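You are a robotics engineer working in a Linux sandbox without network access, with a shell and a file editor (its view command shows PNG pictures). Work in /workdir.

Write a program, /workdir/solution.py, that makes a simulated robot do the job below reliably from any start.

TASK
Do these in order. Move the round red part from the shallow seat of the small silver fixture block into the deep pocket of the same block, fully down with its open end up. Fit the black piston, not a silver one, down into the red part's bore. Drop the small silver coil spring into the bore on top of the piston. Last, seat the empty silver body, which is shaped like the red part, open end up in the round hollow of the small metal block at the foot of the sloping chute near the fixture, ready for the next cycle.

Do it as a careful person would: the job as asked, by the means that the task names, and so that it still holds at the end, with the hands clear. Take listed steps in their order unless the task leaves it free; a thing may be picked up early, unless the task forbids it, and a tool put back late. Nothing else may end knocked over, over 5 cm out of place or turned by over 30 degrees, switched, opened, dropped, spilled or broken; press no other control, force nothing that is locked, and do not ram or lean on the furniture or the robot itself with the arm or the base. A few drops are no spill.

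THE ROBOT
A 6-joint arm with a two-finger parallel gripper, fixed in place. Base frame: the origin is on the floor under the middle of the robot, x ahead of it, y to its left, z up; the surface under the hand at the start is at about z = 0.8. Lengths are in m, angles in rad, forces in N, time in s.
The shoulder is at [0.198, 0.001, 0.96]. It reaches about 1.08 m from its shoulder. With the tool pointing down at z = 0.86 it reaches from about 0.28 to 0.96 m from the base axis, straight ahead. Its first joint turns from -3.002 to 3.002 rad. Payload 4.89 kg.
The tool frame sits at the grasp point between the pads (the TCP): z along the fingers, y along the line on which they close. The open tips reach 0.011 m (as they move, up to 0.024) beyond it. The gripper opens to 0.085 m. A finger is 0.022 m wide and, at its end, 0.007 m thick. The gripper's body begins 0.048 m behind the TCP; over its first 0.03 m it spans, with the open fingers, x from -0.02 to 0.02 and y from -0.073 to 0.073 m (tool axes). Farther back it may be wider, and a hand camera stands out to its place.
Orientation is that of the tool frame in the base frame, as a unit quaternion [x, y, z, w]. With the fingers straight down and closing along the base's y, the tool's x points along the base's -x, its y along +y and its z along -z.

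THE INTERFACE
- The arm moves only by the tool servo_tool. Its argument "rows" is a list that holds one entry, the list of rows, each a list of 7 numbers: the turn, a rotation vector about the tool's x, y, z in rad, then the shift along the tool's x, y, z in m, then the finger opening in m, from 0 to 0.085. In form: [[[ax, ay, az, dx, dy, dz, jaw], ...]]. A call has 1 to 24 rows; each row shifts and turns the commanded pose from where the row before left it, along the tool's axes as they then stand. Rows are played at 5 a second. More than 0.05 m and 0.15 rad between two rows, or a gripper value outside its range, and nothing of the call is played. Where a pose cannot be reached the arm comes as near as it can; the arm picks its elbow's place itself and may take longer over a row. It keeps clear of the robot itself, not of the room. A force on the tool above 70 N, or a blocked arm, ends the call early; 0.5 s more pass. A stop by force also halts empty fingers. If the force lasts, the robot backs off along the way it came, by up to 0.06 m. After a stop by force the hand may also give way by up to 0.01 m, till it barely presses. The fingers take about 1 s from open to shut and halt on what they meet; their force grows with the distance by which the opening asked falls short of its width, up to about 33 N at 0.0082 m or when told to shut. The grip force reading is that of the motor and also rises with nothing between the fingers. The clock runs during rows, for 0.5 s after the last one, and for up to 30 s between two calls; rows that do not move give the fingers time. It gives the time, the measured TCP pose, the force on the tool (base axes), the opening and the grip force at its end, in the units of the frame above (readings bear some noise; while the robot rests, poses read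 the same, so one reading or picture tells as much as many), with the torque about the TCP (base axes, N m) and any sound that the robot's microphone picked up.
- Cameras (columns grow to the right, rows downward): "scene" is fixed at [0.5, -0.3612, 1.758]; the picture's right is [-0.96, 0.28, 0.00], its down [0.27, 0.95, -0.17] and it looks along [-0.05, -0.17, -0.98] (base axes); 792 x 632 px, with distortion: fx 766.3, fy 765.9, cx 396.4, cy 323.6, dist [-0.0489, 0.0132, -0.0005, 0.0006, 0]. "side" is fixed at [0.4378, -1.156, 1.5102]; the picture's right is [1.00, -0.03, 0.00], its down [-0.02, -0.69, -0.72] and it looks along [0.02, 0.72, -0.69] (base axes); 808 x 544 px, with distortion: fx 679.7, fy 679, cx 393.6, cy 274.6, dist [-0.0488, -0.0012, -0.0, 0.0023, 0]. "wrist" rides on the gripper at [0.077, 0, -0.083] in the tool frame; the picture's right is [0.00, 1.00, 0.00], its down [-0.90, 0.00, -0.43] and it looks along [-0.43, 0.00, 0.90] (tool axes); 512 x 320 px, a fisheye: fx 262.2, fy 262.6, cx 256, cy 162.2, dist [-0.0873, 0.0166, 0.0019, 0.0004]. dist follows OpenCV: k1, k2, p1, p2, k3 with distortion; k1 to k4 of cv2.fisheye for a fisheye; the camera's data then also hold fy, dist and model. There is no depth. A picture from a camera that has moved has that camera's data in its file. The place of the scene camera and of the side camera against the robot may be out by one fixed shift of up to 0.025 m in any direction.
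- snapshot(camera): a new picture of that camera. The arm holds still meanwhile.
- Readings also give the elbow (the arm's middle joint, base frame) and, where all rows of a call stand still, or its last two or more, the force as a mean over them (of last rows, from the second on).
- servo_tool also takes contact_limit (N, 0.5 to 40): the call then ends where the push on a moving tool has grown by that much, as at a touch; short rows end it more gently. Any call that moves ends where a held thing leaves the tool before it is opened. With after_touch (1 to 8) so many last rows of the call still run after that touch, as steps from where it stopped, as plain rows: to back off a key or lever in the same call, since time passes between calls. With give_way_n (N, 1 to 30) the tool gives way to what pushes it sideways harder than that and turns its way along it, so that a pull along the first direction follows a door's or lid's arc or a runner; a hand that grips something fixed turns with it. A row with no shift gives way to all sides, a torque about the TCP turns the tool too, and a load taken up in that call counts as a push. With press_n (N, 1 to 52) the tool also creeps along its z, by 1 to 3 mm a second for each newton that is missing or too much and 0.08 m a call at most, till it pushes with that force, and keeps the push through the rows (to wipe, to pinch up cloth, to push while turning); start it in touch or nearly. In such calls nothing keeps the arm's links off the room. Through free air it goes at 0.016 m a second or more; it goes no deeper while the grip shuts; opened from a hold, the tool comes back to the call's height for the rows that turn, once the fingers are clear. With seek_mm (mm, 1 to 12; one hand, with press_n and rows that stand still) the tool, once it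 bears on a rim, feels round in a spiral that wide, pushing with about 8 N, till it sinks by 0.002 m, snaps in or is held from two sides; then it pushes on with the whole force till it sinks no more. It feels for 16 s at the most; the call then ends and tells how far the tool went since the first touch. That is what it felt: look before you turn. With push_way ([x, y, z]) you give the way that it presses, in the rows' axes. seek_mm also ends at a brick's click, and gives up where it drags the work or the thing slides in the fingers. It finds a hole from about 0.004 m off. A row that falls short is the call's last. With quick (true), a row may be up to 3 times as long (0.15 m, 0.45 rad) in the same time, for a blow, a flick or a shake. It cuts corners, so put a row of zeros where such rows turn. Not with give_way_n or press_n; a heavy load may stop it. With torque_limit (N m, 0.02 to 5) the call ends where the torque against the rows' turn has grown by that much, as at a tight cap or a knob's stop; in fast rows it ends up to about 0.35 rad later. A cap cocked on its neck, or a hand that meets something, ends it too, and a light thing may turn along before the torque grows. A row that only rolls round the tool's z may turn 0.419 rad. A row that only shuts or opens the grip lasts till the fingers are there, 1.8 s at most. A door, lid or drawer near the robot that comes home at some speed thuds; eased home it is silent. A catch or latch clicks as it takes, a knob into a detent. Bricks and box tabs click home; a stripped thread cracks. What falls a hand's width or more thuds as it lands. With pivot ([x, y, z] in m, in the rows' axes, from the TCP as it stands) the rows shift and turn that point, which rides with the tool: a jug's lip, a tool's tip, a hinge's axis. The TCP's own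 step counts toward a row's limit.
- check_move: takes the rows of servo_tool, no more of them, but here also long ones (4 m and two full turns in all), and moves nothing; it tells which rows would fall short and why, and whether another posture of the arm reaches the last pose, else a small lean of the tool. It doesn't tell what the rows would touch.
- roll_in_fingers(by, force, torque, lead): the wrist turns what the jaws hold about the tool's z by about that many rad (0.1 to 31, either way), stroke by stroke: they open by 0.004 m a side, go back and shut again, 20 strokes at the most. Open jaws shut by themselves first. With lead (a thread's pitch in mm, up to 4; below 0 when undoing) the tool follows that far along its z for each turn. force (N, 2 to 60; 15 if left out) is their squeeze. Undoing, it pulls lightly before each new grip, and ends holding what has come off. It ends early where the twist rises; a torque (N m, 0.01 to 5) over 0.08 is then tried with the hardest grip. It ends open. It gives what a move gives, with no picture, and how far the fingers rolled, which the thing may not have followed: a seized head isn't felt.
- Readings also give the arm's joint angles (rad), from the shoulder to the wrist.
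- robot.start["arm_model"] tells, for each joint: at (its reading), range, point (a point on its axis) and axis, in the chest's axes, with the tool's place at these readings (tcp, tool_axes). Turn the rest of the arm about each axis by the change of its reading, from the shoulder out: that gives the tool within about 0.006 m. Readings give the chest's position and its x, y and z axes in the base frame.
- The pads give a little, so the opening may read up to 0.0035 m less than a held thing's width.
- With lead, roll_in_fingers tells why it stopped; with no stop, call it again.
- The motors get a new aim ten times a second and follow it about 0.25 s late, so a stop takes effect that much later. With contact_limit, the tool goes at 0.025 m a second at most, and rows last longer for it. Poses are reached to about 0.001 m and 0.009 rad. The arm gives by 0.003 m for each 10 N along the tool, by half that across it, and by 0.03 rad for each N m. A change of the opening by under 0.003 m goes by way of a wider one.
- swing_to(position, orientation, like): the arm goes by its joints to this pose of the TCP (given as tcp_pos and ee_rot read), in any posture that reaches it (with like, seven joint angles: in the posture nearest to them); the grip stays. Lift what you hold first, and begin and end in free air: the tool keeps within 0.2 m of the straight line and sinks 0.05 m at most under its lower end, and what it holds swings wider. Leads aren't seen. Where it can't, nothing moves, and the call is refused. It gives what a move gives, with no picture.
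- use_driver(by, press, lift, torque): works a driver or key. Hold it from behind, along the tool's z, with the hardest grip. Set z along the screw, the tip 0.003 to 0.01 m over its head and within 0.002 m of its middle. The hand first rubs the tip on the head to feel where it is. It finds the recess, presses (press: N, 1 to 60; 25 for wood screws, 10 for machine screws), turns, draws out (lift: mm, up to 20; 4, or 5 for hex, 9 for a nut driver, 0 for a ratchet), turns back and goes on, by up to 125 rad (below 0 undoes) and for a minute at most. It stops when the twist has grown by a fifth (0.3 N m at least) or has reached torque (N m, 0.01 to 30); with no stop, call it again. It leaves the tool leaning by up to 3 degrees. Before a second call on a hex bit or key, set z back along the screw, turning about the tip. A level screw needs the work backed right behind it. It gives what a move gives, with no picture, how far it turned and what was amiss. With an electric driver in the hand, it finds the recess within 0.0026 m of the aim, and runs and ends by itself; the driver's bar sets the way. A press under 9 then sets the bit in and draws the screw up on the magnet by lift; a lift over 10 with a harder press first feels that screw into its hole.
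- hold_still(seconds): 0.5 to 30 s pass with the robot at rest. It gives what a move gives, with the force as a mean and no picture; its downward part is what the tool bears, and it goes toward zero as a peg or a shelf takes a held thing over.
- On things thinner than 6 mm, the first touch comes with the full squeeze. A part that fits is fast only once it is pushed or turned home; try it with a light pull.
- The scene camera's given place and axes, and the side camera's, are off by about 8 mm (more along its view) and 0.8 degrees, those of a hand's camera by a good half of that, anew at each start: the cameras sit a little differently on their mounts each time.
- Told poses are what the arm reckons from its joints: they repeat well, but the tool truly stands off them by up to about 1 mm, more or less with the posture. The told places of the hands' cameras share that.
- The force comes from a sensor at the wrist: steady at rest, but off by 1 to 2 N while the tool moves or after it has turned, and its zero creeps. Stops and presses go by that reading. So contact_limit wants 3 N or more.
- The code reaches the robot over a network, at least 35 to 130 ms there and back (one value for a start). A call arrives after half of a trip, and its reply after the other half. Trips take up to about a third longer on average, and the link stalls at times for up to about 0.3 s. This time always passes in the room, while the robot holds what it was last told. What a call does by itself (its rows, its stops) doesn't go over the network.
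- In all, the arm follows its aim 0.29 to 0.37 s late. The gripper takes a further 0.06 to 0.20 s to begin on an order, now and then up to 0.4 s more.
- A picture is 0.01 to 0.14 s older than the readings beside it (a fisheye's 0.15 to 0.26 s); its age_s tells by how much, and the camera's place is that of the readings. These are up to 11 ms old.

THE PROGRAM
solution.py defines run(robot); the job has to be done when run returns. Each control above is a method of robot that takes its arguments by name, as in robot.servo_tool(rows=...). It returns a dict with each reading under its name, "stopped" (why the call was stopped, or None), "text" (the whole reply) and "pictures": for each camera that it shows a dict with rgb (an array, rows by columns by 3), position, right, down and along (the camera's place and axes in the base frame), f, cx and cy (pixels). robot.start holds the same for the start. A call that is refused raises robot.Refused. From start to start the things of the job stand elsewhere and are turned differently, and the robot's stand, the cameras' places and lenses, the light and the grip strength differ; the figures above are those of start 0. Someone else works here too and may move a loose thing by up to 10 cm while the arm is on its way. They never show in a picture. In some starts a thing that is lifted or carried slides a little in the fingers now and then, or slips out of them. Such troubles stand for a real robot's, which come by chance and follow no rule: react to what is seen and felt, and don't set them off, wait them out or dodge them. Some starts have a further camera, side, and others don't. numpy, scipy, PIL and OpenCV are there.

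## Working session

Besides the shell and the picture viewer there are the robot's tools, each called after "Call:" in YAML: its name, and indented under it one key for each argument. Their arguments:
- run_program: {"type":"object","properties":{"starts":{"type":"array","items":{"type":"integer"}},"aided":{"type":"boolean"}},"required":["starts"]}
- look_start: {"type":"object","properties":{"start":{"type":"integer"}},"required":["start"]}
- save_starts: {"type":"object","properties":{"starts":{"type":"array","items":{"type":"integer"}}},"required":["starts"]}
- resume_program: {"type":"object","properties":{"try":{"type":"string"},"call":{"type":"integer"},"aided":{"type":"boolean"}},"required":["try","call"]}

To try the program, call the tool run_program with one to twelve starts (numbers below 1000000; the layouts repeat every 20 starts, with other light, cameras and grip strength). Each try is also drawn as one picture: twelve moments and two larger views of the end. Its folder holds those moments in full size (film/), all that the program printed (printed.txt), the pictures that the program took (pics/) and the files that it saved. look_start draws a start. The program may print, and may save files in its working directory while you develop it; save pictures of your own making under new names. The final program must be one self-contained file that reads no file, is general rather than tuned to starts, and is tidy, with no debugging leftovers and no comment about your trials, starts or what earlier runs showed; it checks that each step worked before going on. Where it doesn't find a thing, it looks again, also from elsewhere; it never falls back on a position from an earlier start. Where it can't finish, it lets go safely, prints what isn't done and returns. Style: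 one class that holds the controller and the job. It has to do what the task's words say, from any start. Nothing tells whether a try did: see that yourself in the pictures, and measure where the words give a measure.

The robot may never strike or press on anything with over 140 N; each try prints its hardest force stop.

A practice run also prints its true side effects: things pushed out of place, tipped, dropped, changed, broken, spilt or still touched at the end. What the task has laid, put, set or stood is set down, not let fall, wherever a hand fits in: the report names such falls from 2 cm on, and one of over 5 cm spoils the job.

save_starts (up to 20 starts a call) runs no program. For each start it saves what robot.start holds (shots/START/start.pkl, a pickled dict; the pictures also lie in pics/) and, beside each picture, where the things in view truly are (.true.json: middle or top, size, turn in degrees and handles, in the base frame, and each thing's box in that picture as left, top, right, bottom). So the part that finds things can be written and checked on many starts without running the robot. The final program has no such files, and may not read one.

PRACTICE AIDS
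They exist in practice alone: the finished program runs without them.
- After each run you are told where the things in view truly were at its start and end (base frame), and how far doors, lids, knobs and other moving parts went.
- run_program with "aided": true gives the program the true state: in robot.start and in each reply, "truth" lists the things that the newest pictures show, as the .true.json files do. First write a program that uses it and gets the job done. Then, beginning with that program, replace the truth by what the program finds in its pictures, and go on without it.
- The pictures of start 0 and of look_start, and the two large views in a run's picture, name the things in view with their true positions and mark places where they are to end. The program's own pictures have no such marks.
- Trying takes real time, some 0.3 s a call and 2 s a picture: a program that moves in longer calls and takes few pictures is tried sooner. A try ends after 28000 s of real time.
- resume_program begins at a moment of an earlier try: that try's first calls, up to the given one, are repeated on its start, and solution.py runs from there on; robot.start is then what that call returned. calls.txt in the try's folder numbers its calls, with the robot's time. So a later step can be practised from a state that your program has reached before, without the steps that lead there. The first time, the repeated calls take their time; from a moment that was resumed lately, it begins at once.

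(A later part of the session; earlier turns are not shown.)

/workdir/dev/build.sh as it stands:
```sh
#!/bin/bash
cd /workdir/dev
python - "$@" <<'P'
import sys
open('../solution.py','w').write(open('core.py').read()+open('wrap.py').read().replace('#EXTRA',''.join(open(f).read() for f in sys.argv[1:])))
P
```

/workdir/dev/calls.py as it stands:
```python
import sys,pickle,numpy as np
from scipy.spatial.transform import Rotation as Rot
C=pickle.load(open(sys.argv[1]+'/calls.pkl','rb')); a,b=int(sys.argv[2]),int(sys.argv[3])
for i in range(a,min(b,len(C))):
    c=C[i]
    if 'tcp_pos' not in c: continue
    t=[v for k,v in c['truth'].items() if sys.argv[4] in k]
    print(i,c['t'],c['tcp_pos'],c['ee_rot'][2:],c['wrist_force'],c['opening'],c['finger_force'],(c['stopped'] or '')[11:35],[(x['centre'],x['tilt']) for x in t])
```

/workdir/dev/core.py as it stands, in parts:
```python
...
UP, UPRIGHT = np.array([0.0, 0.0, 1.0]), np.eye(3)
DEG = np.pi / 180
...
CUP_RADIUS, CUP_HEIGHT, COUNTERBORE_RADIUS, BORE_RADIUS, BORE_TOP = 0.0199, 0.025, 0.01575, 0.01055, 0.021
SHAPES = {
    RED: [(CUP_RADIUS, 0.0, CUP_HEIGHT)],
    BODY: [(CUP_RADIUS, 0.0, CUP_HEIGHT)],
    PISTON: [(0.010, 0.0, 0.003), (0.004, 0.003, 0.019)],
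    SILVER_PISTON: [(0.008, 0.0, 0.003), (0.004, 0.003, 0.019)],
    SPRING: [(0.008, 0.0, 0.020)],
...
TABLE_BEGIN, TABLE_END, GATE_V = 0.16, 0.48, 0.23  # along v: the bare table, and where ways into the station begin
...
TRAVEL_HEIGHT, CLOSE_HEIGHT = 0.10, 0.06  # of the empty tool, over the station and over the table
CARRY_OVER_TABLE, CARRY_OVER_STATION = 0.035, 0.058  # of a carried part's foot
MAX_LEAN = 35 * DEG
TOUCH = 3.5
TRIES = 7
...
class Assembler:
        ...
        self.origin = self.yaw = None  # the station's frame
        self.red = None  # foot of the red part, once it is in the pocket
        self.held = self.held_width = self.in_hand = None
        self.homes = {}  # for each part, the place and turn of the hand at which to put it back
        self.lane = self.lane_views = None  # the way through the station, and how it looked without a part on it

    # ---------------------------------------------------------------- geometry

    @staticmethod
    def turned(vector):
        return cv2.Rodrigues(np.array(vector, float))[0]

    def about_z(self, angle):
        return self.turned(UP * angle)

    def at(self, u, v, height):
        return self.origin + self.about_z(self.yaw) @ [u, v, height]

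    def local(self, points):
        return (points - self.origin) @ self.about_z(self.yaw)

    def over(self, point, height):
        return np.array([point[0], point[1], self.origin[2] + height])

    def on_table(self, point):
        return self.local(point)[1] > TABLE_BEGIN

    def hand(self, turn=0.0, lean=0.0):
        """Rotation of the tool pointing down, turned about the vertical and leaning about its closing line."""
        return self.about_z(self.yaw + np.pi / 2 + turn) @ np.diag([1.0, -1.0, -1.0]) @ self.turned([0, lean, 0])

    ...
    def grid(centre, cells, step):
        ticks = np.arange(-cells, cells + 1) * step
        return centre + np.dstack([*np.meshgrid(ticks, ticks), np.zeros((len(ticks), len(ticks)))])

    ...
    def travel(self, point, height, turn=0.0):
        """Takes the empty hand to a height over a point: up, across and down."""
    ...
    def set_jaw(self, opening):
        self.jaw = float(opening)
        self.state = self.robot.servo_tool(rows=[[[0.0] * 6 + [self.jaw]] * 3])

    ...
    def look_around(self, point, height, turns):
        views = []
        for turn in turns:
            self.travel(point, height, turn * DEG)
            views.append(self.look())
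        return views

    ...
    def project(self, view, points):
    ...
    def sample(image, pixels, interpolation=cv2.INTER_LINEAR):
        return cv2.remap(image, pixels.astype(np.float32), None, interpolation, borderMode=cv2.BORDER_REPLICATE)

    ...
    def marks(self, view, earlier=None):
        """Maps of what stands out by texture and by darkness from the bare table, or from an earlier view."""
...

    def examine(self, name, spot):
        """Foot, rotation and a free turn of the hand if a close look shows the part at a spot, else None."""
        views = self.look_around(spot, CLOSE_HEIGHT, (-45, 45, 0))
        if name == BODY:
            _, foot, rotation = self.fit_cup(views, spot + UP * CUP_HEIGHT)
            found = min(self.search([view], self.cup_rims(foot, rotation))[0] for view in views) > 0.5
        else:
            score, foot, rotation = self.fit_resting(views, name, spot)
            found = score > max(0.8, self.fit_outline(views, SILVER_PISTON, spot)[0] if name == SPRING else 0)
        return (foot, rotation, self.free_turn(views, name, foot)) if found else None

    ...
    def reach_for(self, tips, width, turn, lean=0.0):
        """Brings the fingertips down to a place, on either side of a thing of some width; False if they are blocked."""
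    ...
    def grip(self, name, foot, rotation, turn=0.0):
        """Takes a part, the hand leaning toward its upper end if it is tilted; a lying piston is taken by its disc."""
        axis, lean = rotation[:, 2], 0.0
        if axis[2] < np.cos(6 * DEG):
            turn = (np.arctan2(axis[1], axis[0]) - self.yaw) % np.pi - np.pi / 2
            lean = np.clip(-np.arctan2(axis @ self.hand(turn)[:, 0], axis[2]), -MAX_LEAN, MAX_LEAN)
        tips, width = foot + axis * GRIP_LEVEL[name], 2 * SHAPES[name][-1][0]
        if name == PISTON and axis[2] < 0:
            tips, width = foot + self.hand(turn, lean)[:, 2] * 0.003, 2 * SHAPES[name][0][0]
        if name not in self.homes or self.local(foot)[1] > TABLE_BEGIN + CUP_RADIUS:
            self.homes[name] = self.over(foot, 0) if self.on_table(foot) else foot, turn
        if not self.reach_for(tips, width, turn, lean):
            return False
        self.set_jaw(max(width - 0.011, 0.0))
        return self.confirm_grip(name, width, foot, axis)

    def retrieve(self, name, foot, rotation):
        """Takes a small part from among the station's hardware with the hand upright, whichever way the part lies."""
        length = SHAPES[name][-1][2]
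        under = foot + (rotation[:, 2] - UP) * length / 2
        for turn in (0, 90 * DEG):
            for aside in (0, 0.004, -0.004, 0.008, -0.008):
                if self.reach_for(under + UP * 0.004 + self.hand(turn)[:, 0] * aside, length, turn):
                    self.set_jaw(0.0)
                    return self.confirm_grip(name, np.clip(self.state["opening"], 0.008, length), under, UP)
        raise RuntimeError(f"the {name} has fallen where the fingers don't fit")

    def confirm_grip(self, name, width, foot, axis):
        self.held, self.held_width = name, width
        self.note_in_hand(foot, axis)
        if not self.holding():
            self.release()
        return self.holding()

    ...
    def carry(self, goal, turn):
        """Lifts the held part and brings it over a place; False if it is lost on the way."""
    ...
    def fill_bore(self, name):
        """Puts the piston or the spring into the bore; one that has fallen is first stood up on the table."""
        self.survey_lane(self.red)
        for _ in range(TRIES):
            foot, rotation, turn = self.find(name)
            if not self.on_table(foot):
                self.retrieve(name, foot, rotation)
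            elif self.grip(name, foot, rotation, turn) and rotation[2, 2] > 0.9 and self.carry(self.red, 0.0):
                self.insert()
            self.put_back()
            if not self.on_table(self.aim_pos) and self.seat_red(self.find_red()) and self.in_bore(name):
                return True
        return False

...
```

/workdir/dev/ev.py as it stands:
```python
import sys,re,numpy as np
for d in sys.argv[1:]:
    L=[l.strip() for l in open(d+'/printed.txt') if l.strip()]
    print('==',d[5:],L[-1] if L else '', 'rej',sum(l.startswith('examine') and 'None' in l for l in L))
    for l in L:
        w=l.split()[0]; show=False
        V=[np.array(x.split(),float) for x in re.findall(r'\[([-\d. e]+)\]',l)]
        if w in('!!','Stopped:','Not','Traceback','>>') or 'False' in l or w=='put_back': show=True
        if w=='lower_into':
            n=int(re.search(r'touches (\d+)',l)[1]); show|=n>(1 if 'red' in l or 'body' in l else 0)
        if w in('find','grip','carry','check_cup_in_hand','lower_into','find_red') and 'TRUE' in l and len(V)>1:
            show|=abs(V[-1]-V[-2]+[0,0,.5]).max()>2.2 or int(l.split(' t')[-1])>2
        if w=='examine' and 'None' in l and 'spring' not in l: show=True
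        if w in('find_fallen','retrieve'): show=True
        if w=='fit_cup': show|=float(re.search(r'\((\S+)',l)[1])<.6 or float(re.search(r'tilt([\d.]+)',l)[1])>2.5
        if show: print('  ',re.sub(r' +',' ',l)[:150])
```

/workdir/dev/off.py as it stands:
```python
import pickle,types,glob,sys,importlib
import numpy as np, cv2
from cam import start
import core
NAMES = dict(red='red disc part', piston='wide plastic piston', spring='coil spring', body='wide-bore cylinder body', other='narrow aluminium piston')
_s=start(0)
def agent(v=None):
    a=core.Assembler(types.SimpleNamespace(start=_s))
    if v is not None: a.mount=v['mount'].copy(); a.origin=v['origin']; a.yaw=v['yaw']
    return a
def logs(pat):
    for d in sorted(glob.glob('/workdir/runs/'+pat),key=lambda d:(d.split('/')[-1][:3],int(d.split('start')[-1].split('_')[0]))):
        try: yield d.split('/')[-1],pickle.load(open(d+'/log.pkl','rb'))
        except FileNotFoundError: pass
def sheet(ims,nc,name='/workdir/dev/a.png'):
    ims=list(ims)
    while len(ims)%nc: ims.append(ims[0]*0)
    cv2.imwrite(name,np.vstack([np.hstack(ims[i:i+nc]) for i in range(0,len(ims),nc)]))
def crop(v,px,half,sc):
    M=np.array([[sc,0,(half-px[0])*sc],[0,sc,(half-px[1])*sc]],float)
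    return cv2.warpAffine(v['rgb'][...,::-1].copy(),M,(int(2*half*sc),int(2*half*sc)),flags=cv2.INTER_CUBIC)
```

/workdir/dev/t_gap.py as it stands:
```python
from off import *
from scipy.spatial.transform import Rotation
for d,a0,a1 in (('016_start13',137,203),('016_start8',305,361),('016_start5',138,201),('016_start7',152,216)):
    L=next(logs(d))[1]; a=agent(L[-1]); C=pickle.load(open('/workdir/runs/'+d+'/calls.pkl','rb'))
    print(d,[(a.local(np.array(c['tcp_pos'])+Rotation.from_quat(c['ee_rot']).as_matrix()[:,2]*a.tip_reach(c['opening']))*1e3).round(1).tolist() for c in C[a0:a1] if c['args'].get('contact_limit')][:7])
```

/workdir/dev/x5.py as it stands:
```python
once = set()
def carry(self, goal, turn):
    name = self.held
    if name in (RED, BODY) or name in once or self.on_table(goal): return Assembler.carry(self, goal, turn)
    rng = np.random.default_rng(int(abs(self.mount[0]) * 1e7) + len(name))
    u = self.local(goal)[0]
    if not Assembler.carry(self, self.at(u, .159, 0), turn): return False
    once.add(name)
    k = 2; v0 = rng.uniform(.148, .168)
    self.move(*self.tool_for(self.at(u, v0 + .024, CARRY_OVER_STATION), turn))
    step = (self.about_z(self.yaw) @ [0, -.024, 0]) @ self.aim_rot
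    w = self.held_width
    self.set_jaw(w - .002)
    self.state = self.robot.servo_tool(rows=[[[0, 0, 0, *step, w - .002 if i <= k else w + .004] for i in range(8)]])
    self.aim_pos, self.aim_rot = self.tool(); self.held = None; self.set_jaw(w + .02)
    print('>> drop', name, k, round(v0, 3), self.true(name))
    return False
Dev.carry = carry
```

```bash
cd /workdir && python dev/ev.py runs/017* | grep -v "it sank\|fit_cup\|check_cup\|lower_into.*True\|examine\|in_bore\|carry.*False" | sed 's/black //; s/silver //; s/ v[0-9]* -> / /' | cut -c1-120
```

```text
== 017_start17 END t 328.5 cpu 22 calls 199 views 42 rej 2
   >> drop piston 2 0.155 TRUE [-3.8 94.6 -2.5] t110
   find_fallen piston #134 ([ -8. 102.1 8.4] tilt107.0 0.000) TRUE [-3.8 94.6 -2.5] t110
   find piston #134 ([ -8. 102.1 8.4] tilt107.0 0.000) TRUE [-3.8 94.6 -2.5] t110
   Stopped: the piston has fallen where the fingers don't fit
   Not done: piston into the bore; spring onto the piston; body into the block at the chute
== 017_start5 END t 294.6 cpu 21 calls 191 views 50 rej 0
   >> drop piston 2 0.166 TRUE [-42.1 178.3 -3.4] t112
   find piston #105 ([-38.2 184.7 10.4] tilt107.0 0.000) TRUE [-42.1 178.3 -3.4] t112
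   grip piston #109 False foot [-39.7 182.5 15.1] open 0.0328 TRUE [-42.1 178.3 -3.4] t112
   find piston #119 ([-38.2 184.6 10.4] tilt107.0 0.000) TRUE [-42.1 178.3 -3.4] t112
   grip piston #126 False foot [-39.6 182.5 14.5] open 0.0328 TRUE [-42.1 178.3 -3.4] t112
   find piston #136 ([-38.2 184.6 10.4] tilt107.0 0.000) TRUE [-42.1 178.3 -3.4] t112
   grip piston #140 False foot [-39.8 182.1 14.2] open 0.0331 TRUE [-42.1 178.3 -3.4] t112
   find piston #150 ([-38.3 184.6 10.4] tilt107.0 0.000) TRUE [-42.1 178.3 -3.4] t112
   grip piston #154 False foot [-39.9 182.5 14.2] open 0.0335 TRUE [-42.1 178.3 -3.4] t112
   find piston #164 ([-38.2 184.6 10.4] tilt107.0 0.000) TRUE [-42.1 178.3 -3.4] t112
   grip piston #171 False foot [-39.1 182.4 14.2] open 0.0331 TRUE [-42.1 178.3 -3.4] t112
   find piston #181 ([-38.2 184.7 10.4] tilt107.0 0.000) TRUE [-42.1 178.3 -3.4] t112
   grip piston #188 False foot [-39.5 182.7 15.1] open 0.0331 TRUE [-42.1 178.3 -3.4] t112
   fill_bore piston #188 False TRUE [-42.1 178.3 -3.4] t112
   Not done: piston into the bore; spring onto the piston; body into the block at the chute
== 017_start8 END t 712.7 cpu 45 calls 431 views 102 rej 8
   >> drop piston 2 0.165 TRUE [ 41.7 117.4 1.3] t87
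   find_fallen piston #144 ([ 37.6 125.6 12.4] tilt107.0 0.000) TRUE [ 41.7 117.4 1.3] t87
   find piston #144 ([ 37.6 125.6 12.4] tilt107.0 0.000) TRUE [ 41.7 117.4 1.3] t87
   retrieve piston #182 True TRUE [ 39.6 115.2 1.3] t87
   carry piston #186 True foot [-153.4 267.1 35.7] open 0.0211 TRUE [-154.3 269.2 37.3] t87
   put_back piston #189 None TRUE [-158.5 267.8 -2.7] t111
   find piston #199 ([-150.7 269.9 10.4] tilt107.0 -0.524) TRUE [-158.5 267.8 -2.7] t111
   grip piston #206 True foot [-150.7 269.8 10.4] open 0.0201 TRUE [-159.2 267.1 -2.7] t111
   carry piston #208 True foot [-150.9 270.2 45.5] open 0.0201 TRUE [-156.4 268.5 43.3] t41
   put_back piston #211 None TRUE [-145.1 275.6 -0.7] t0
   >> drop spring 2 0.155 TRUE [-36.1 96.1 1.8] t89
   find_fallen spring #372 ([-34.8 94.6 -10. ] tilt0.0 0.000) TRUE [-36.1 96.1 1.8] t89
   find spring #372 ([-34.8 94.6 -10. ] tilt0.0 0.000) TRUE [-36.1 96.1 1.8] t89
   Stopped: the spring has fallen where the fingers don't fit
   Not done: spring onto the piston; body into the block at the chute
== 017_start9 END t 758.1 cpu 52 calls 470 views 115 rej 4
   >> drop piston 2 0.163 TRUE [-45.9 127.5 -2.5] t110
   find_fallen piston #120 ([-45.4 118. 8.4] tilt107.0 0.000) TRUE [-45.9 127.5 -2.5] t110
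   find piston #120 ([-45.4 118. 8.4] tilt107.0 0.000) TRUE [-45.9 127.5 -2.5] t110
   retrieve piston #158 True TRUE [-45.2 126.8 -2.5] t110
   carry piston #162 True foot [-98.3 252.2 34.9] open 0.0209 TRUE [-97.7 251.2 35.5] t110
   put_back piston #165 None TRUE [-96.3 251.2 -2.5] t110
   find piston #175 ([-105.4 253. 10.4] tilt107.0 0.785) TRUE [-96.3 251.2 -2.5] t110
   grip piston #179 True foot [-105.5 252.5 10.4] open 0.0198 TRUE [-96.3 252.6 -2.5] t111
   carry piston #181 True foot [-106.1 253.2 45.8] open 0.0198 TRUE [-99.9 253.3 43.5] t41
   put_back piston #184 None TRUE [-106.2 252.6 -0.5] t0
   >> drop spring 2 0.157 TRUE [21.3 93. 2. ] t90
   find_fallen spring #322 ([14.6 92.5 4. ] tilt90.0 0.000) TRUE [21.3 93. 2. ] t90
   find spring #322 ([14.6 92.5 4. ] tilt90.0 0.000) TRUE [21.3 93. 2. ] t90
   retrieve spring #334 True TRUE [25.6 93. 2. ] t90
   carry spring #338 True foot [252.5 236.2 34.4] open 0.0118 TRUE [252.3 237. 42. ] t90
   put_back spring #341 None TRUE [248.1 237. 2. ] t90
   find spring #361 ([241.5 235.8 8. ] tilt90.0 -1.047) TRUE [248.1 237. 2. ] t90
   grip spring #368 True foot [241.5 235.8 8. ] open 0.0160 TRUE [245.9 236.2 2. ] t91
   carry spring #370 True foot [241.5 235.8 43.1] open 0.0160 TRUE [243.1 236.2 42. ] t21
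   put_back spring #373 None TRUE [238.2 235.5 -0. ] t0
```

```bash
cd /workdir/dev && sed -i "s/^for d,a0,a1 in .*/for d,a0,a1 in (('017_start17',134,198),('017_start5',105,126),('017_start8',144,182),('017_start8',372,430),('017_start9',120,158)):/; s/\[:7\])/[:10])/" t_gap.py && python t_gap.py; cd ..; python dev/calls.py runs/017_start5 105 110 "wide plastic"
```

```text
017_start17 [[-4.3, 93.5, 35.0], [-4.0, 97.9, 7.5], [-4.8, 90.4, 35.0], [-4.4, 101.6, 7.7], [-4.5, 86.6, 35.0], [-4.2, 94.1, 34.9], [-8.4, 93.4, 35.0], [0.2, 94.0, 35.2], [-12.4, 93.8, 35.0], [3.6, 94.4, 35.3]]
017_start5 [[-42.9, 177.7, 22.5], [-43.2, 177.6, 22.9]]
017_start8 [[41.2, 117.3, 14.3], [41.8, 121.0, 14.0], [41.9, 113.7, 14.8], [41.6, 125.4, 14.1], [41.7, 109.5, 16.8], [41.6, 116.0, 5.7]]
017_start8 [[-34.6, 94.4, 19.1], [-33.9, 97.2, 23.1], [-35.1, 90.0, 35.4], [-34.2, 102.7, 24.2], [-35.1, 86.8, 35.0], [-34.9, 94.9, 35.1], [-38.8, 94.2, 35.1], [-30.1, 94.6, 35.2], [-42.7, 95.7, 35.1], [-27.1, 94.6, 34.9]]
017_start9 [[-46.3, 126.9, 41.8], [-45.8, 131.3, 8.3], [-46.0, 122.3, 51.9], [-46.2, 135.0, 7.6], [-46.6, 119.7, 53.7], [-46.4, 126.9, 7.5], [-50.4, 126.4, 3.1]]
106 167.2 [0.3433, -0.6239, 0.8613] [-0.001, -0.001] [0.2, -1.2, 0.4] 0.0328 0.1  [([0.343, -0.622, 0.807], 112)]
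107 169.1 [0.3454, -0.6377, 0.8456] [0.191, -0.23] [-0.4, -1.5, -0.9] 0.0328 0.0  [([0.343, -0.622, 0.807], 112)]
108 170.3 [0.3452, -0.636, 0.8424] [0.191, -0.23] [-0.1, 0.1, 1.1] 0.0328 0.1 row 3: the force on the  [([0.343, -0.622, 0.807], 112)]
109 171.4 [0.3455, -0.6376, 0.8455] [0.191, -0.23] [0.2, 0.1, 0.3] 0.0328 0.0  [([0.343, -0.622, 0.807], 112)]
```

```bash
cd /workdir && python - <<'P'
s=open('dev/core.py').read()
def rep(a,b,n=1):
    global s
    assert s.count(a)==n,(s.count(a),a)
    s=s.replace(a,b)
def between(a,b,new):
    global s
    i=s.index(a); j=s.index(b,i); s=s[:i]+new+s[j:]
rep('''MAX_LEAN = 35 * DEG
''','''MAX_LEAN, ROOM_TO_LEAN_V = 35 * DEG, 0.25
''')
rep('''    @staticmethod
    def tip_reach(''','''    def turn_across(self, axis):
        """The turn of the hand at which the fingers close square to a tilted axis."""
        return (np.arctan2(axis[1], axis[0]) - self.yaw) % np.pi - np.pi / 2

    @staticmethod
    def tip_reach(''')
rep('''            turn = (np.arctan2(axis[1], axis[0]) - self.yaw) % np.pi - np.pi / 2
''','''            turn = self.turn_across(axis)
''')
rep('''    def examine(self''','''    def clear_spot(self):
        """The place in the middle of the table that is farthest from anything on it."""
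        middle = self.at(0, 0.33, 0)
        view, = self.look_around(middle, 0.2, [0])
        points = self.grid(middle, 20, 0.005)
        clear = self.sample(self.marks(view)["not clear"], self.project(view, points)) < 0.5
        clear &= self.local(points)[..., 1] > ROOM_TO_LEAN_V
        room = ndimage.distance_transform_edt(np.pad(clear, 1))[1:-1, 1:-1]
        return points.reshape(-1, 3)[room.argmax()]

    def examine(self''')
rep('''        if name not in self.homes or self.local(foot)[1] > TABLE_BEGIN + CUP_RADIUS:
            self.homes[name] = self.over(foot, 0) if self.on_table(foot) else foot, turn
''','''        if self.on_table(foot):
            self.homes[name] = self.over(foot, 0), turn
        self.homes.setdefault(name, (foot, turn))
''')
between('    def retrieve(','    def confirm_grip(','''    def retrieve(self, name, foot, rotation):
        """Takes a small part from a cramped place with the hand upright, to be put back where there is room."""
        self.homes[name] = self.clear_spot(), 0.0
        axis, length = rotation[:, 2], SHAPES[name][-1][2]
        under = foot + (axis - UP) * length / 2
        under[2] = max(under[2], self.origin[2])
        self.travel(under, TRAVEL_HEIGHT)
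        for turn in ([self.turn_across(axis)] if self.on_table(foot) else []) + [0.0, 90 * DEG]:
            for aside in (0, 0.004, -0.004, 0.008, -0.008):
                if self.reach_for(under + UP * 0.005 + self.hand(turn)[:, 0] * aside, length, turn):
                    self.set_jaw(0.0)
                    return self.confirm_grip(name, np.clip(self.state["opening"], 0.008, length), under, UP)
        raise RuntimeError(f"the {name} has fallen where the fingers don't fit")

''')
rep('''            if not self.on_table(foot):
                self.retrieve(name, foot, rotation)
            elif self.grip(name, foot, rotation, turn) and rotation[2, 2] > 0.9 and self.carry(self.red, 0.0):
''','''            standing = rotation[2, 2] > 0.9
            if self.local(foot)[1] < (TABLE_BEGIN if standing else ROOM_TO_LEAN_V):
                self.retrieve(name, foot, rotation)
            elif self.grip(name, foot, rotation, turn) and standing and self.carry(self.red, 0.0):
''')
open('dev/core.py','w').write(s)
P
awk 'length>120' dev/core.py
sed -i 's/k = 2; v0 = rng.uniform(.148, .168)/k = 2 if name == PISTON else rng.integers(0, 2); v0 = rng.uniform(.155, .170)/' dev/x5.py; dev/build.sh x5.py
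```

```text
(no output)
```

Call:
run_program:
  starts: [5,7,16,17]
  aided: true

```text
start 5: the program ran to its end; ended at 858 s after 537 calls; force stops 0; side effects: none; picture: runs/018_start5/film.png
truly, at the start (base frame, m): red disc part middle [0.499, -0.718, 0.839], turned -135.0 degrees; deep fixture pocket top [0.533, -0.685, 0.814], turned -135.0 degrees; wide plastic piston middle [0.411, -0.33, 0.809], turned 32.0 degrees; bore of the red disc part top [0.499, -0.718, 0.829], turned -135.0 degrees; coil spring middle [0.463, -0.46, 0.806], turned -74.0 degrees; wide-bore cylinder body middle [0.255, -0.63, 0.812], turned 108.0 degrees; pick-up nest top [0.632, -0.609, 0.83], turned 9.0 degrees; narrow aluminium piston middle [0.492, -0.317, 0.809], turned -135.0 degrees; upper coils middle [0.463, -0.46, 0.814], slid to 0.0 (shut 0.0, open 0.008)
truly, at the end (base frame, m): red disc part middle [0.533, -0.684, 0.826], turned -135.0 degrees; deep fixture pocket top [0.533, -0.685, 0.814], turned -135.0 degrees; wide plastic piston middle [0.533, -0.684, 0.825], turned 129.0 degrees; bore of the red disc part top [0.533, -0.684, 0.816], turned -135.0 degrees; coil spring middle [0.418, -0.569, 0.806], turned -116.0 degrees; wide-bore cylinder body middle [0.255, -0.63, 0.812], turned 108.0 degrees; pick-up nest top [0.632, -0.609, 0.83], turned 9.0 degrees; upper coils middle [0.418, -0.569, 0.814], slid to 0.0 (shut 0.0, open 0.008); narrow aluminium piston middle [0.492, -0.317, 0.809], turned -135.0 degrees; spring feeder slide middle [0.386, -0.844, 0.826], slid to 0.0 (shut 0.0, open 0.066)
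truly, parts that move: upper coils slides from 0 (shut) to 8 (open) mm: 0 at the start, 0 to 0 on the way, 0 at the end; spring feeder slide slides from 0 (shut) to 66 (open) mm: 0 at the start, 0 to 0 on the way, 0 at the end; clamp knob turns from 0 (shut) to 180 (open) degrees: 0 at the start, 0 to 0 on the way, 0 at the end; slotted stop bar slides from 0 (shut) to 40 (open) mm: 0 at the start, 0 to 0 on the way, 0 at the end; cap pusher slides from 0 (shut) to 83 (open) mm: 0 at the start, 0 to 0 on the way, 0 at the end; height probe slides from 0 (shut) to 64 (open) mm: 0 at the start, 0 to 0 on the way, 0 at the end

start 7: the program ran to its end; ended at 324 s after 220 calls; force stops 0; side effects: none; picture: runs/018_start7/film.png
truly, at the start (base frame, m): red disc part middle [0.534, -0.683, 0.839], turned -135.0 degrees; deep fixture pocket top [0.568, -0.649, 0.814], turned -135.0 degrees; wide plastic piston middle [0.455, -0.204, 0.809], turned 150.0 degrees; bore of the red disc part top [0.534, -0.683, 0.829], turned -135.0 degrees; coil spring middle [0.278, -0.575, 0.806], turned 101.0 degrees; wide-bore cylinder body middle [0.11, -0.687, 0.812], turned 120.0 degrees; pick-up nest top [0.667, -0.574, 0.83], turned 9.0 degrees; upper coils middle [0.278, -0.575, 0.814], slid to 0.0 (shut 0.0, open 0.008); narrow aluminium piston middle [0.442, -0.3, 0.809], turned -135.0 degrees
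truly, at the end (base frame, m): red disc part middle [0.568, -0.649, 0.826], turned -129.0 degrees; deep fixture pocket top [0.568, -0.649, 0.814], turned -135.0 degrees; wide plastic piston middle [0.351, -0.639, 0.797], turned 95.0 degrees; bore of the red disc part top [0.568, -0.649, 0.816], turned -129.0 degrees; coil spring middle [0.278, -0.575, 0.806], turned 101.0 degrees; wide-bore cylinder body middle [0.11, -0.687, 0.812], turned 120.0 degrees; pick-up nest top [0.667, -0.574, 0.83], turned 9.0 degrees; narrow aluminium piston middle [0.442, -0.3, 0.809], turned -135.0 degrees; height probe middle [0.941, -0.346, 0.897], slid to 0.0 (shut 0.0, open 0.064); slotted stop bar middle [0.837, -0.5, 0.806], slid to 0.0 (shut 0.0, open 0.04); clamp knob middle [0.806, -0.53, 0.818], turned to 0.0 degrees (shut 0.0, open 180.0)
truly, parts that move: upper coils slides from 0 (shut) to 8 (open) mm: 0 at the start, 0 to 0 on the way, 0 at the end; spring feeder slide slides from 0 (shut) to 66 (open) mm: 0 at the start, 0 to 0 on the way, 0 at the end; clamp knob turns from 0 (shut) to 180 (open) degrees: 0 at the start, 0 to 0 on the way, 0 at the end; slotted stop bar slides from 0 (shut) to 40 (open) mm: 0 at the start, 0 to 0 on the way, 0 at the end; height probe slides from 0 (shut) to 64 (open) mm: 0 at the start, 0 to 0 on the way, 0 at the end; cap pusher slides from 0 (shut) to 83 (open) mm: 0 at the start, 0 to 0 on the way, 0 at the end

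start 16: the program ran to its end; ended at 611 s after 374 calls; force stops 0; side effects: none; picture: runs/018_start16/film.png
truly, at the start (base frame, m): red disc part middle [0.534, -0.612, 0.839], turned -135.0 degrees; deep fixture pocket top [0.568, -0.579, 0.814], turned -135.0 degrees; wide plastic piston middle [0.414, -0.399, 0.809], turned -166.0 degrees; bore of the red disc part top [0.534, -0.612, 0.829], turned -135.0 degrees; coil spring middle [0.191, -0.447, 0.806], turned -2.0 degrees; wide-bore cylinder body middle [0.159, -0.383, 0.812], turned 13.0 degrees; pick-up nest top [0.667, -0.503, 0.83], turned 9.0 degrees; narrow aluminium piston middle [0.41, -0.328, 0.809], turned -135.0 degrees; height probe middle [0.941, -0.276, 0.897], slid to 0.0 (shut 0.0, open 0.064); clamp knob middle [0.806, -0.46, 0.818], turned to 0.0 degrees (shut 0.0, open 180.0)
truly, at the end (base frame, m): red disc part middle [0.568, -0.578, 0.826], turned -134.0 degrees; deep fixture pocket top [0.568, -0.579, 0.814], turned -135.0 degrees; wide plastic piston middle [0.569, -0.578, 0.825], turned -159.0 degrees; bore of the red disc part top [0.568, -0.578, 0.816], turned -134.0 degrees; coil spring middle [0.568, -0.577, 0.833], turned -139.0 degrees; wide-bore cylinder body middle [0.669, -0.503, 0.842], turned 67.0 degrees; pick-up nest top [0.667, -0.503, 0.83], turned 9.0 degrees; narrow aluminium piston middle [0.41, -0.328, 0.809], turned -135.0 degrees; upper coils middle [0.568, -0.577, 0.825], slid to 0.0 (shut 0.0, open 0.008); clamp knob middle [0.806, -0.46, 0.818], turned to 0.0 degrees (shut 0.0, open 180.0)
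truly, parts that move: height probe slides from 0 (shut) to 64 (open) mm: 0 at the start, 0 to 0 on the way, 0 at the end; clamp knob turns from 0 (shut) to 180 (open) degrees: 0 at the start, 0 to 0 on the way, 0 at the end; upper coils slides from 0 (shut) to 8 (open) mm: 0 at the start, 0 to 8 on the way, 0 at the end; spring feeder slide slides from 0 (shut) to 66 (open) mm: 0 at the start, 0 to 0 on the way, 0 at the end; slotted stop bar slides from 0 (shut) to 40 (open) mm: 0 at the start, 0 to 0 on the way, 0 at the end; cap pusher slides from 0 (shut) to 83 (open) mm: 0 at the start, 0 to 0 on the way, 0 at the end

start 17: the program ran to its end; ended at 805 s after 481 calls; force stops 0; side effects: none; picture: runs/018_start17/film.png
truly, at the start (base frame, m): red disc part middle [0.534, -0.683, 0.839], turned -135.0 degrees; deep fixture pocket top [0.568, -0.649, 0.814], turned -135.0 degrees; wide plastic piston middle [0.383, -0.346, 0.809], turned -164.0 degrees; bore of the red disc part top [0.534, -0.683, 0.829], turned -135.0 degrees; coil spring middle [0.29, -0.559, 0.806], turned 97.0 degrees; wide-bore cylinder body middle [0.303, -0.636, 0.812], turned -130.0 degrees; pick-up nest top [0.667, -0.574, 0.83], turned 9.0 degrees; narrow aluminium piston middle [0.39, -0.419, 0.809], turned -135.0 degrees; upper coils middle [0.29, -0.559, 0.814], slid to 0.0 (shut 0.0, open 0.008)
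truly, at the end (base frame, m): red disc part middle [0.568, -0.649, 0.826], turned -135.0 degrees; deep fixture pocket top [0.568, -0.649, 0.814], turned -135.0 degrees; wide plastic piston middle [0.568, -0.65, 0.825], turned 155.0 degrees; bore of the red disc part top [0.568, -0.649, 0.816], turned -135.0 degrees; coil spring middle [0.567, -0.648, 0.833], turned -163.0 degrees; wide-bore cylinder body middle [0.668, -0.573, 0.842], turned -76.0 degrees; pick-up nest top [0.667, -0.574, 0.83], turned 9.0 degrees; narrow aluminium piston middle [0.39, -0.419, 0.809], turned -135.0 degrees; upper coils middle [0.567, -0.648, 0.825], slid to 0.0 (shut 0.0, open 0.008); clamp knob middle [0.806, -0.53, 0.818], turned to 0.0 degrees (shut 0.0, open 180.0)
truly, parts that move: upper coils slides from 0 (shut) to 8 (open) mm: 0 at the start, 0 to 0.7 on the way, 0 at the end; spring feeder slide slides from 0 (shut) to 66 (open) mm: 0 at the start, 0 to 0 on the way, 0 at the end; clamp knob turns from 0 (shut) to 180 (open) degrees: 0 at the start, 0 to 0 on the way, 0 at the end; slotted stop bar slides from 0 (shut) to 40 (open) mm: 0 at the start, 0 to 0 on the way, 0 at the end; height probe slides from 0 (shut) to 64 (open) mm: 0 at the start, 0 to 0 on the way, 0 at the end; cap pusher slides from 0 (shut) to 83 (open) mm: 0 at the start, 0 to 0 on the way, 0 at the end
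```

```bash
cd /workdir && python dev/ev.py runs/018* | grep -v "it sank\|fit_cup\|check_cup\|lower_into.*True\|examine\|in_bore\|carry" | sed 's/black //; s/silver //; s/ v[0-9]* -> / /' | cut -c1-120
```

```text
== 018_start16 END t 611.1 cpu 42 calls 375 views 103 rej 4
   >> drop piston 2 0.17 TRUE [ 47.3 192.7 0.7] t0
   >> drop spring 1 0.169 TRUE [ 12.9 122.6 4.2] t90
   find_fallen spring #243 ([ -0.5 126.4 8. ] tilt90.0 0.000) TRUE [ 12.9 122.6 4.2] t90
   find spring #243 ([ -0.5 126.4 8. ] tilt90.0 0.000) TRUE [ 12.9 122.6 4.2] t90
   retrieve spring #254 True TRUE [ 9.3 124.7 4.2] t90
   put_back spring #261 None TRUE [ 5.9 345.3 3.2] t90
   find spring #271 ([ -7.9 344.3 8. ] tilt90.0 -1.309) TRUE [ 5.9 345.3 3.2] t90
   grip spring #275 True foot [ -7.9 344.4 8. ] open 0.0156 TRUE [ 4.5 345.3 3.2] t90
   put_back spring #280 None TRUE [-11.1 343.9 9.2] t180
   find spring #290 ([-10.4 343.6 0. ] tilt0.0 0.000) TRUE [-11.1 343.9 9.2] t180
   grip spring #294 True foot [-10.6 343.6 0. ] open 0.0160 TRUE [ -9.6 343.9 9.2] t180
== 018_start17 END t 804.5 cpu 47 calls 482 views 115 rej 3
   >> drop piston 2 0.168 TRUE [-32.4 171.8 -2.4] t112
   find piston #106 ([-32.4 181.4 10.4] tilt107.0 0.000) TRUE [-32.4 171.8 -2.4] t112
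   retrieve piston #118 True TRUE [-32.4 171.8 -2.4] t113
   put_back piston #123 None TRUE [ -1.8 339.9 -2.4] t110
   find piston #133 ([ -2.3 349.1 10.4] tilt107.0 0.000) TRUE [ -1.8 339.9 -2.4] t110
   grip piston #138 True foot [ -1.9 349.2 10.4] open 0.0196 TRUE [ -1.8 339.9 -2.4] t111
   put_back piston #143 None TRUE [ -2.5 350.6 -0.4] t0
   >> drop spring 0 0.162 TRUE [ 48.2 154.4 0.1] t0
   find_fallen spring #276 ([ 47.5 153.6 -2. ] tilt0.0 0.000) TRUE [ 48.2 154.4 0.1] t0
   find spring #276 ([ 47.5 153.6 -2. ] tilt0.0 0.000) TRUE [ 48.2 154.4 0.1] t0
   retrieve spring #316 True TRUE [ 48.1 150.2 0.1] t0
   put_back spring #319 None TRUE [ 47.1 229.4 58.1] t1
   find spring #341 ([118.4 207.1 8. ] tilt90.0 -0.524) TRUE [127.7 217.7 2.1] t90
   retrieve spring #350 True TRUE [129.1 217.7 2.1] t90
   put_back spring #355 None TRUE [ -3.2 345.6 2.1] t90
   find spring #365 ([ -2.8 331.1 8. ] tilt90.0 0.000) TRUE [ -3.2 345.6 2.1] t90
   grip spring #372 True foot [ -2.4 331.1 8. ] open 0.0160 TRUE [ -3.2 345.6 2.1] t90
   put_back spring #377 None TRUE [ -1.2 329.3 8.1] t180
   find spring #387 ([ -1.2 329.3 0. ] tilt0.0 0.000) TRUE [ -1.2 329.3 8.1] t180
   grip spring #394 True foot [ -1.8 329.3 -0. ] open 0.0160 TRUE [ -1.9 330. 8.1] t180
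== 018_start5 END t 858.0 cpu 78 calls 538 views 169 rej 13
   >> drop piston 2 0.17 TRUE [ 18.6 125.7 -2.3] t110
   find_fallen piston #123 ([ 8.2 127.5 8.4] tilt107.0 0.000) TRUE [ 18.6 125.7 -2.3] t110
   find piston #123 ([ 8.2 127.5 8.4] tilt107.0 0.000) TRUE [ 18.6 125.7 -2.3] t110
   retrieve piston #137 True TRUE [ 19.3 122.1 5.7] t65
   put_back piston #144 None TRUE [ 10.3 341.3 -3.3] t110
   find piston #154 ([ 0.3 342.2 10.4] tilt107.0 0.785) TRUE [ 10.3 341.3 -3.3] t110
   grip piston #161 True foot [ 0.4 342.7 10.4] open 0.0196 TRUE [ 10.3 342.7 -3.3] t110
   put_back piston #166 None TRUE [ -1. 344.1 -1.3] t0
   >> drop spring 0 0.168 TRUE [ 48.9 163.2 -0.8] t0
   find_fallen spring #294 ([ 47.3 162.4 -2. ] tilt0.0 0.000) TRUE [ 48.9 163.2 -0.8] t0
   grip spring #301 False foot [ 47.5 162.2 17.9] open 0.0296 TRUE [ 48.9 163.2 -0.8] t0
   find_fallen spring #342 ([ 47.3 163.2 -4. ] tilt0.0 0.000) TRUE [ 48.9 163.2 -0.8] t0
   find spring #342 ([ 47.3 163.2 -4. ] tilt0.0 0.000) TRUE [ 48.9 163.2 -0.8] t0
   grip spring #346 False foot [ 46.9 163.1 16.2] open 0.0296 TRUE [ 48.9 163.2 -0.8] t0
   find_fallen spring #387 ([ 47.1 162.8 -2. ] tilt0.0 0.000) TRUE [ 48.9 163.2 -0.8] t0
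   grip spring #391 False foot [ 47.2 163.2 18.5] open 0.0296 TRUE [ 48.9 163.2 -0.8] t0
   find_fallen spring #432 ([ 47.2 162.9 -4. ] tilt0.0 0.000) TRUE [ 48.9 163.2 -0.8] t0
   find spring #432 ([ 47.2 162.9 -4. ] tilt0.0 0.000) TRUE [ 48.9 163.2 -0.8] t0
   grip spring #439 False foot [ 47.4 162.7 16.2] open 0.0293 TRUE [ 48.9 163.2 -0.8] t0
   find_fallen spring #480 ([ 47. 164.4 -4. ] tilt0.0 0.000) TRUE [ 48.9 163.2 -0.8] t0
   find spring #480 ([ 47. 164.4 -4. ] tilt0.0 0.000) TRUE [ 48.9 163.2 -0.8] t0
   grip spring #487 False foot [ 46.6 164.6 16.2] open 0.0293 TRUE [ 48.9 163.2 -0.8] t0
   find_fallen spring #528 ([ 47.2 162.6 -2. ] tilt0.0 0.000) TRUE [ 48.9 163.2 -0.8] t0
   grip spring #535 False foot [ 47.2 162.8 18.4] open 0.0289 TRUE [ 48.9 163.2 -0.8] t0
   fill_bore spring #535 False TRUE [ 48.9 163.2 -0.8] t0
   Not done: spring onto the piston; body into the block at the chute
== 018_start7 END t 324.1 cpu 37 calls 221 views 80 rej 5
   >> drop piston 2 0.16 TRUE [-99.5 160.8 -12.2] t180
   find_fallen piston #129 None TRUE [-99.5 160.8 -12.2] t180
   Stopped: the piston was not found
   Not done: piston into the bore; spring onto the piston; body into the block at the chute
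```

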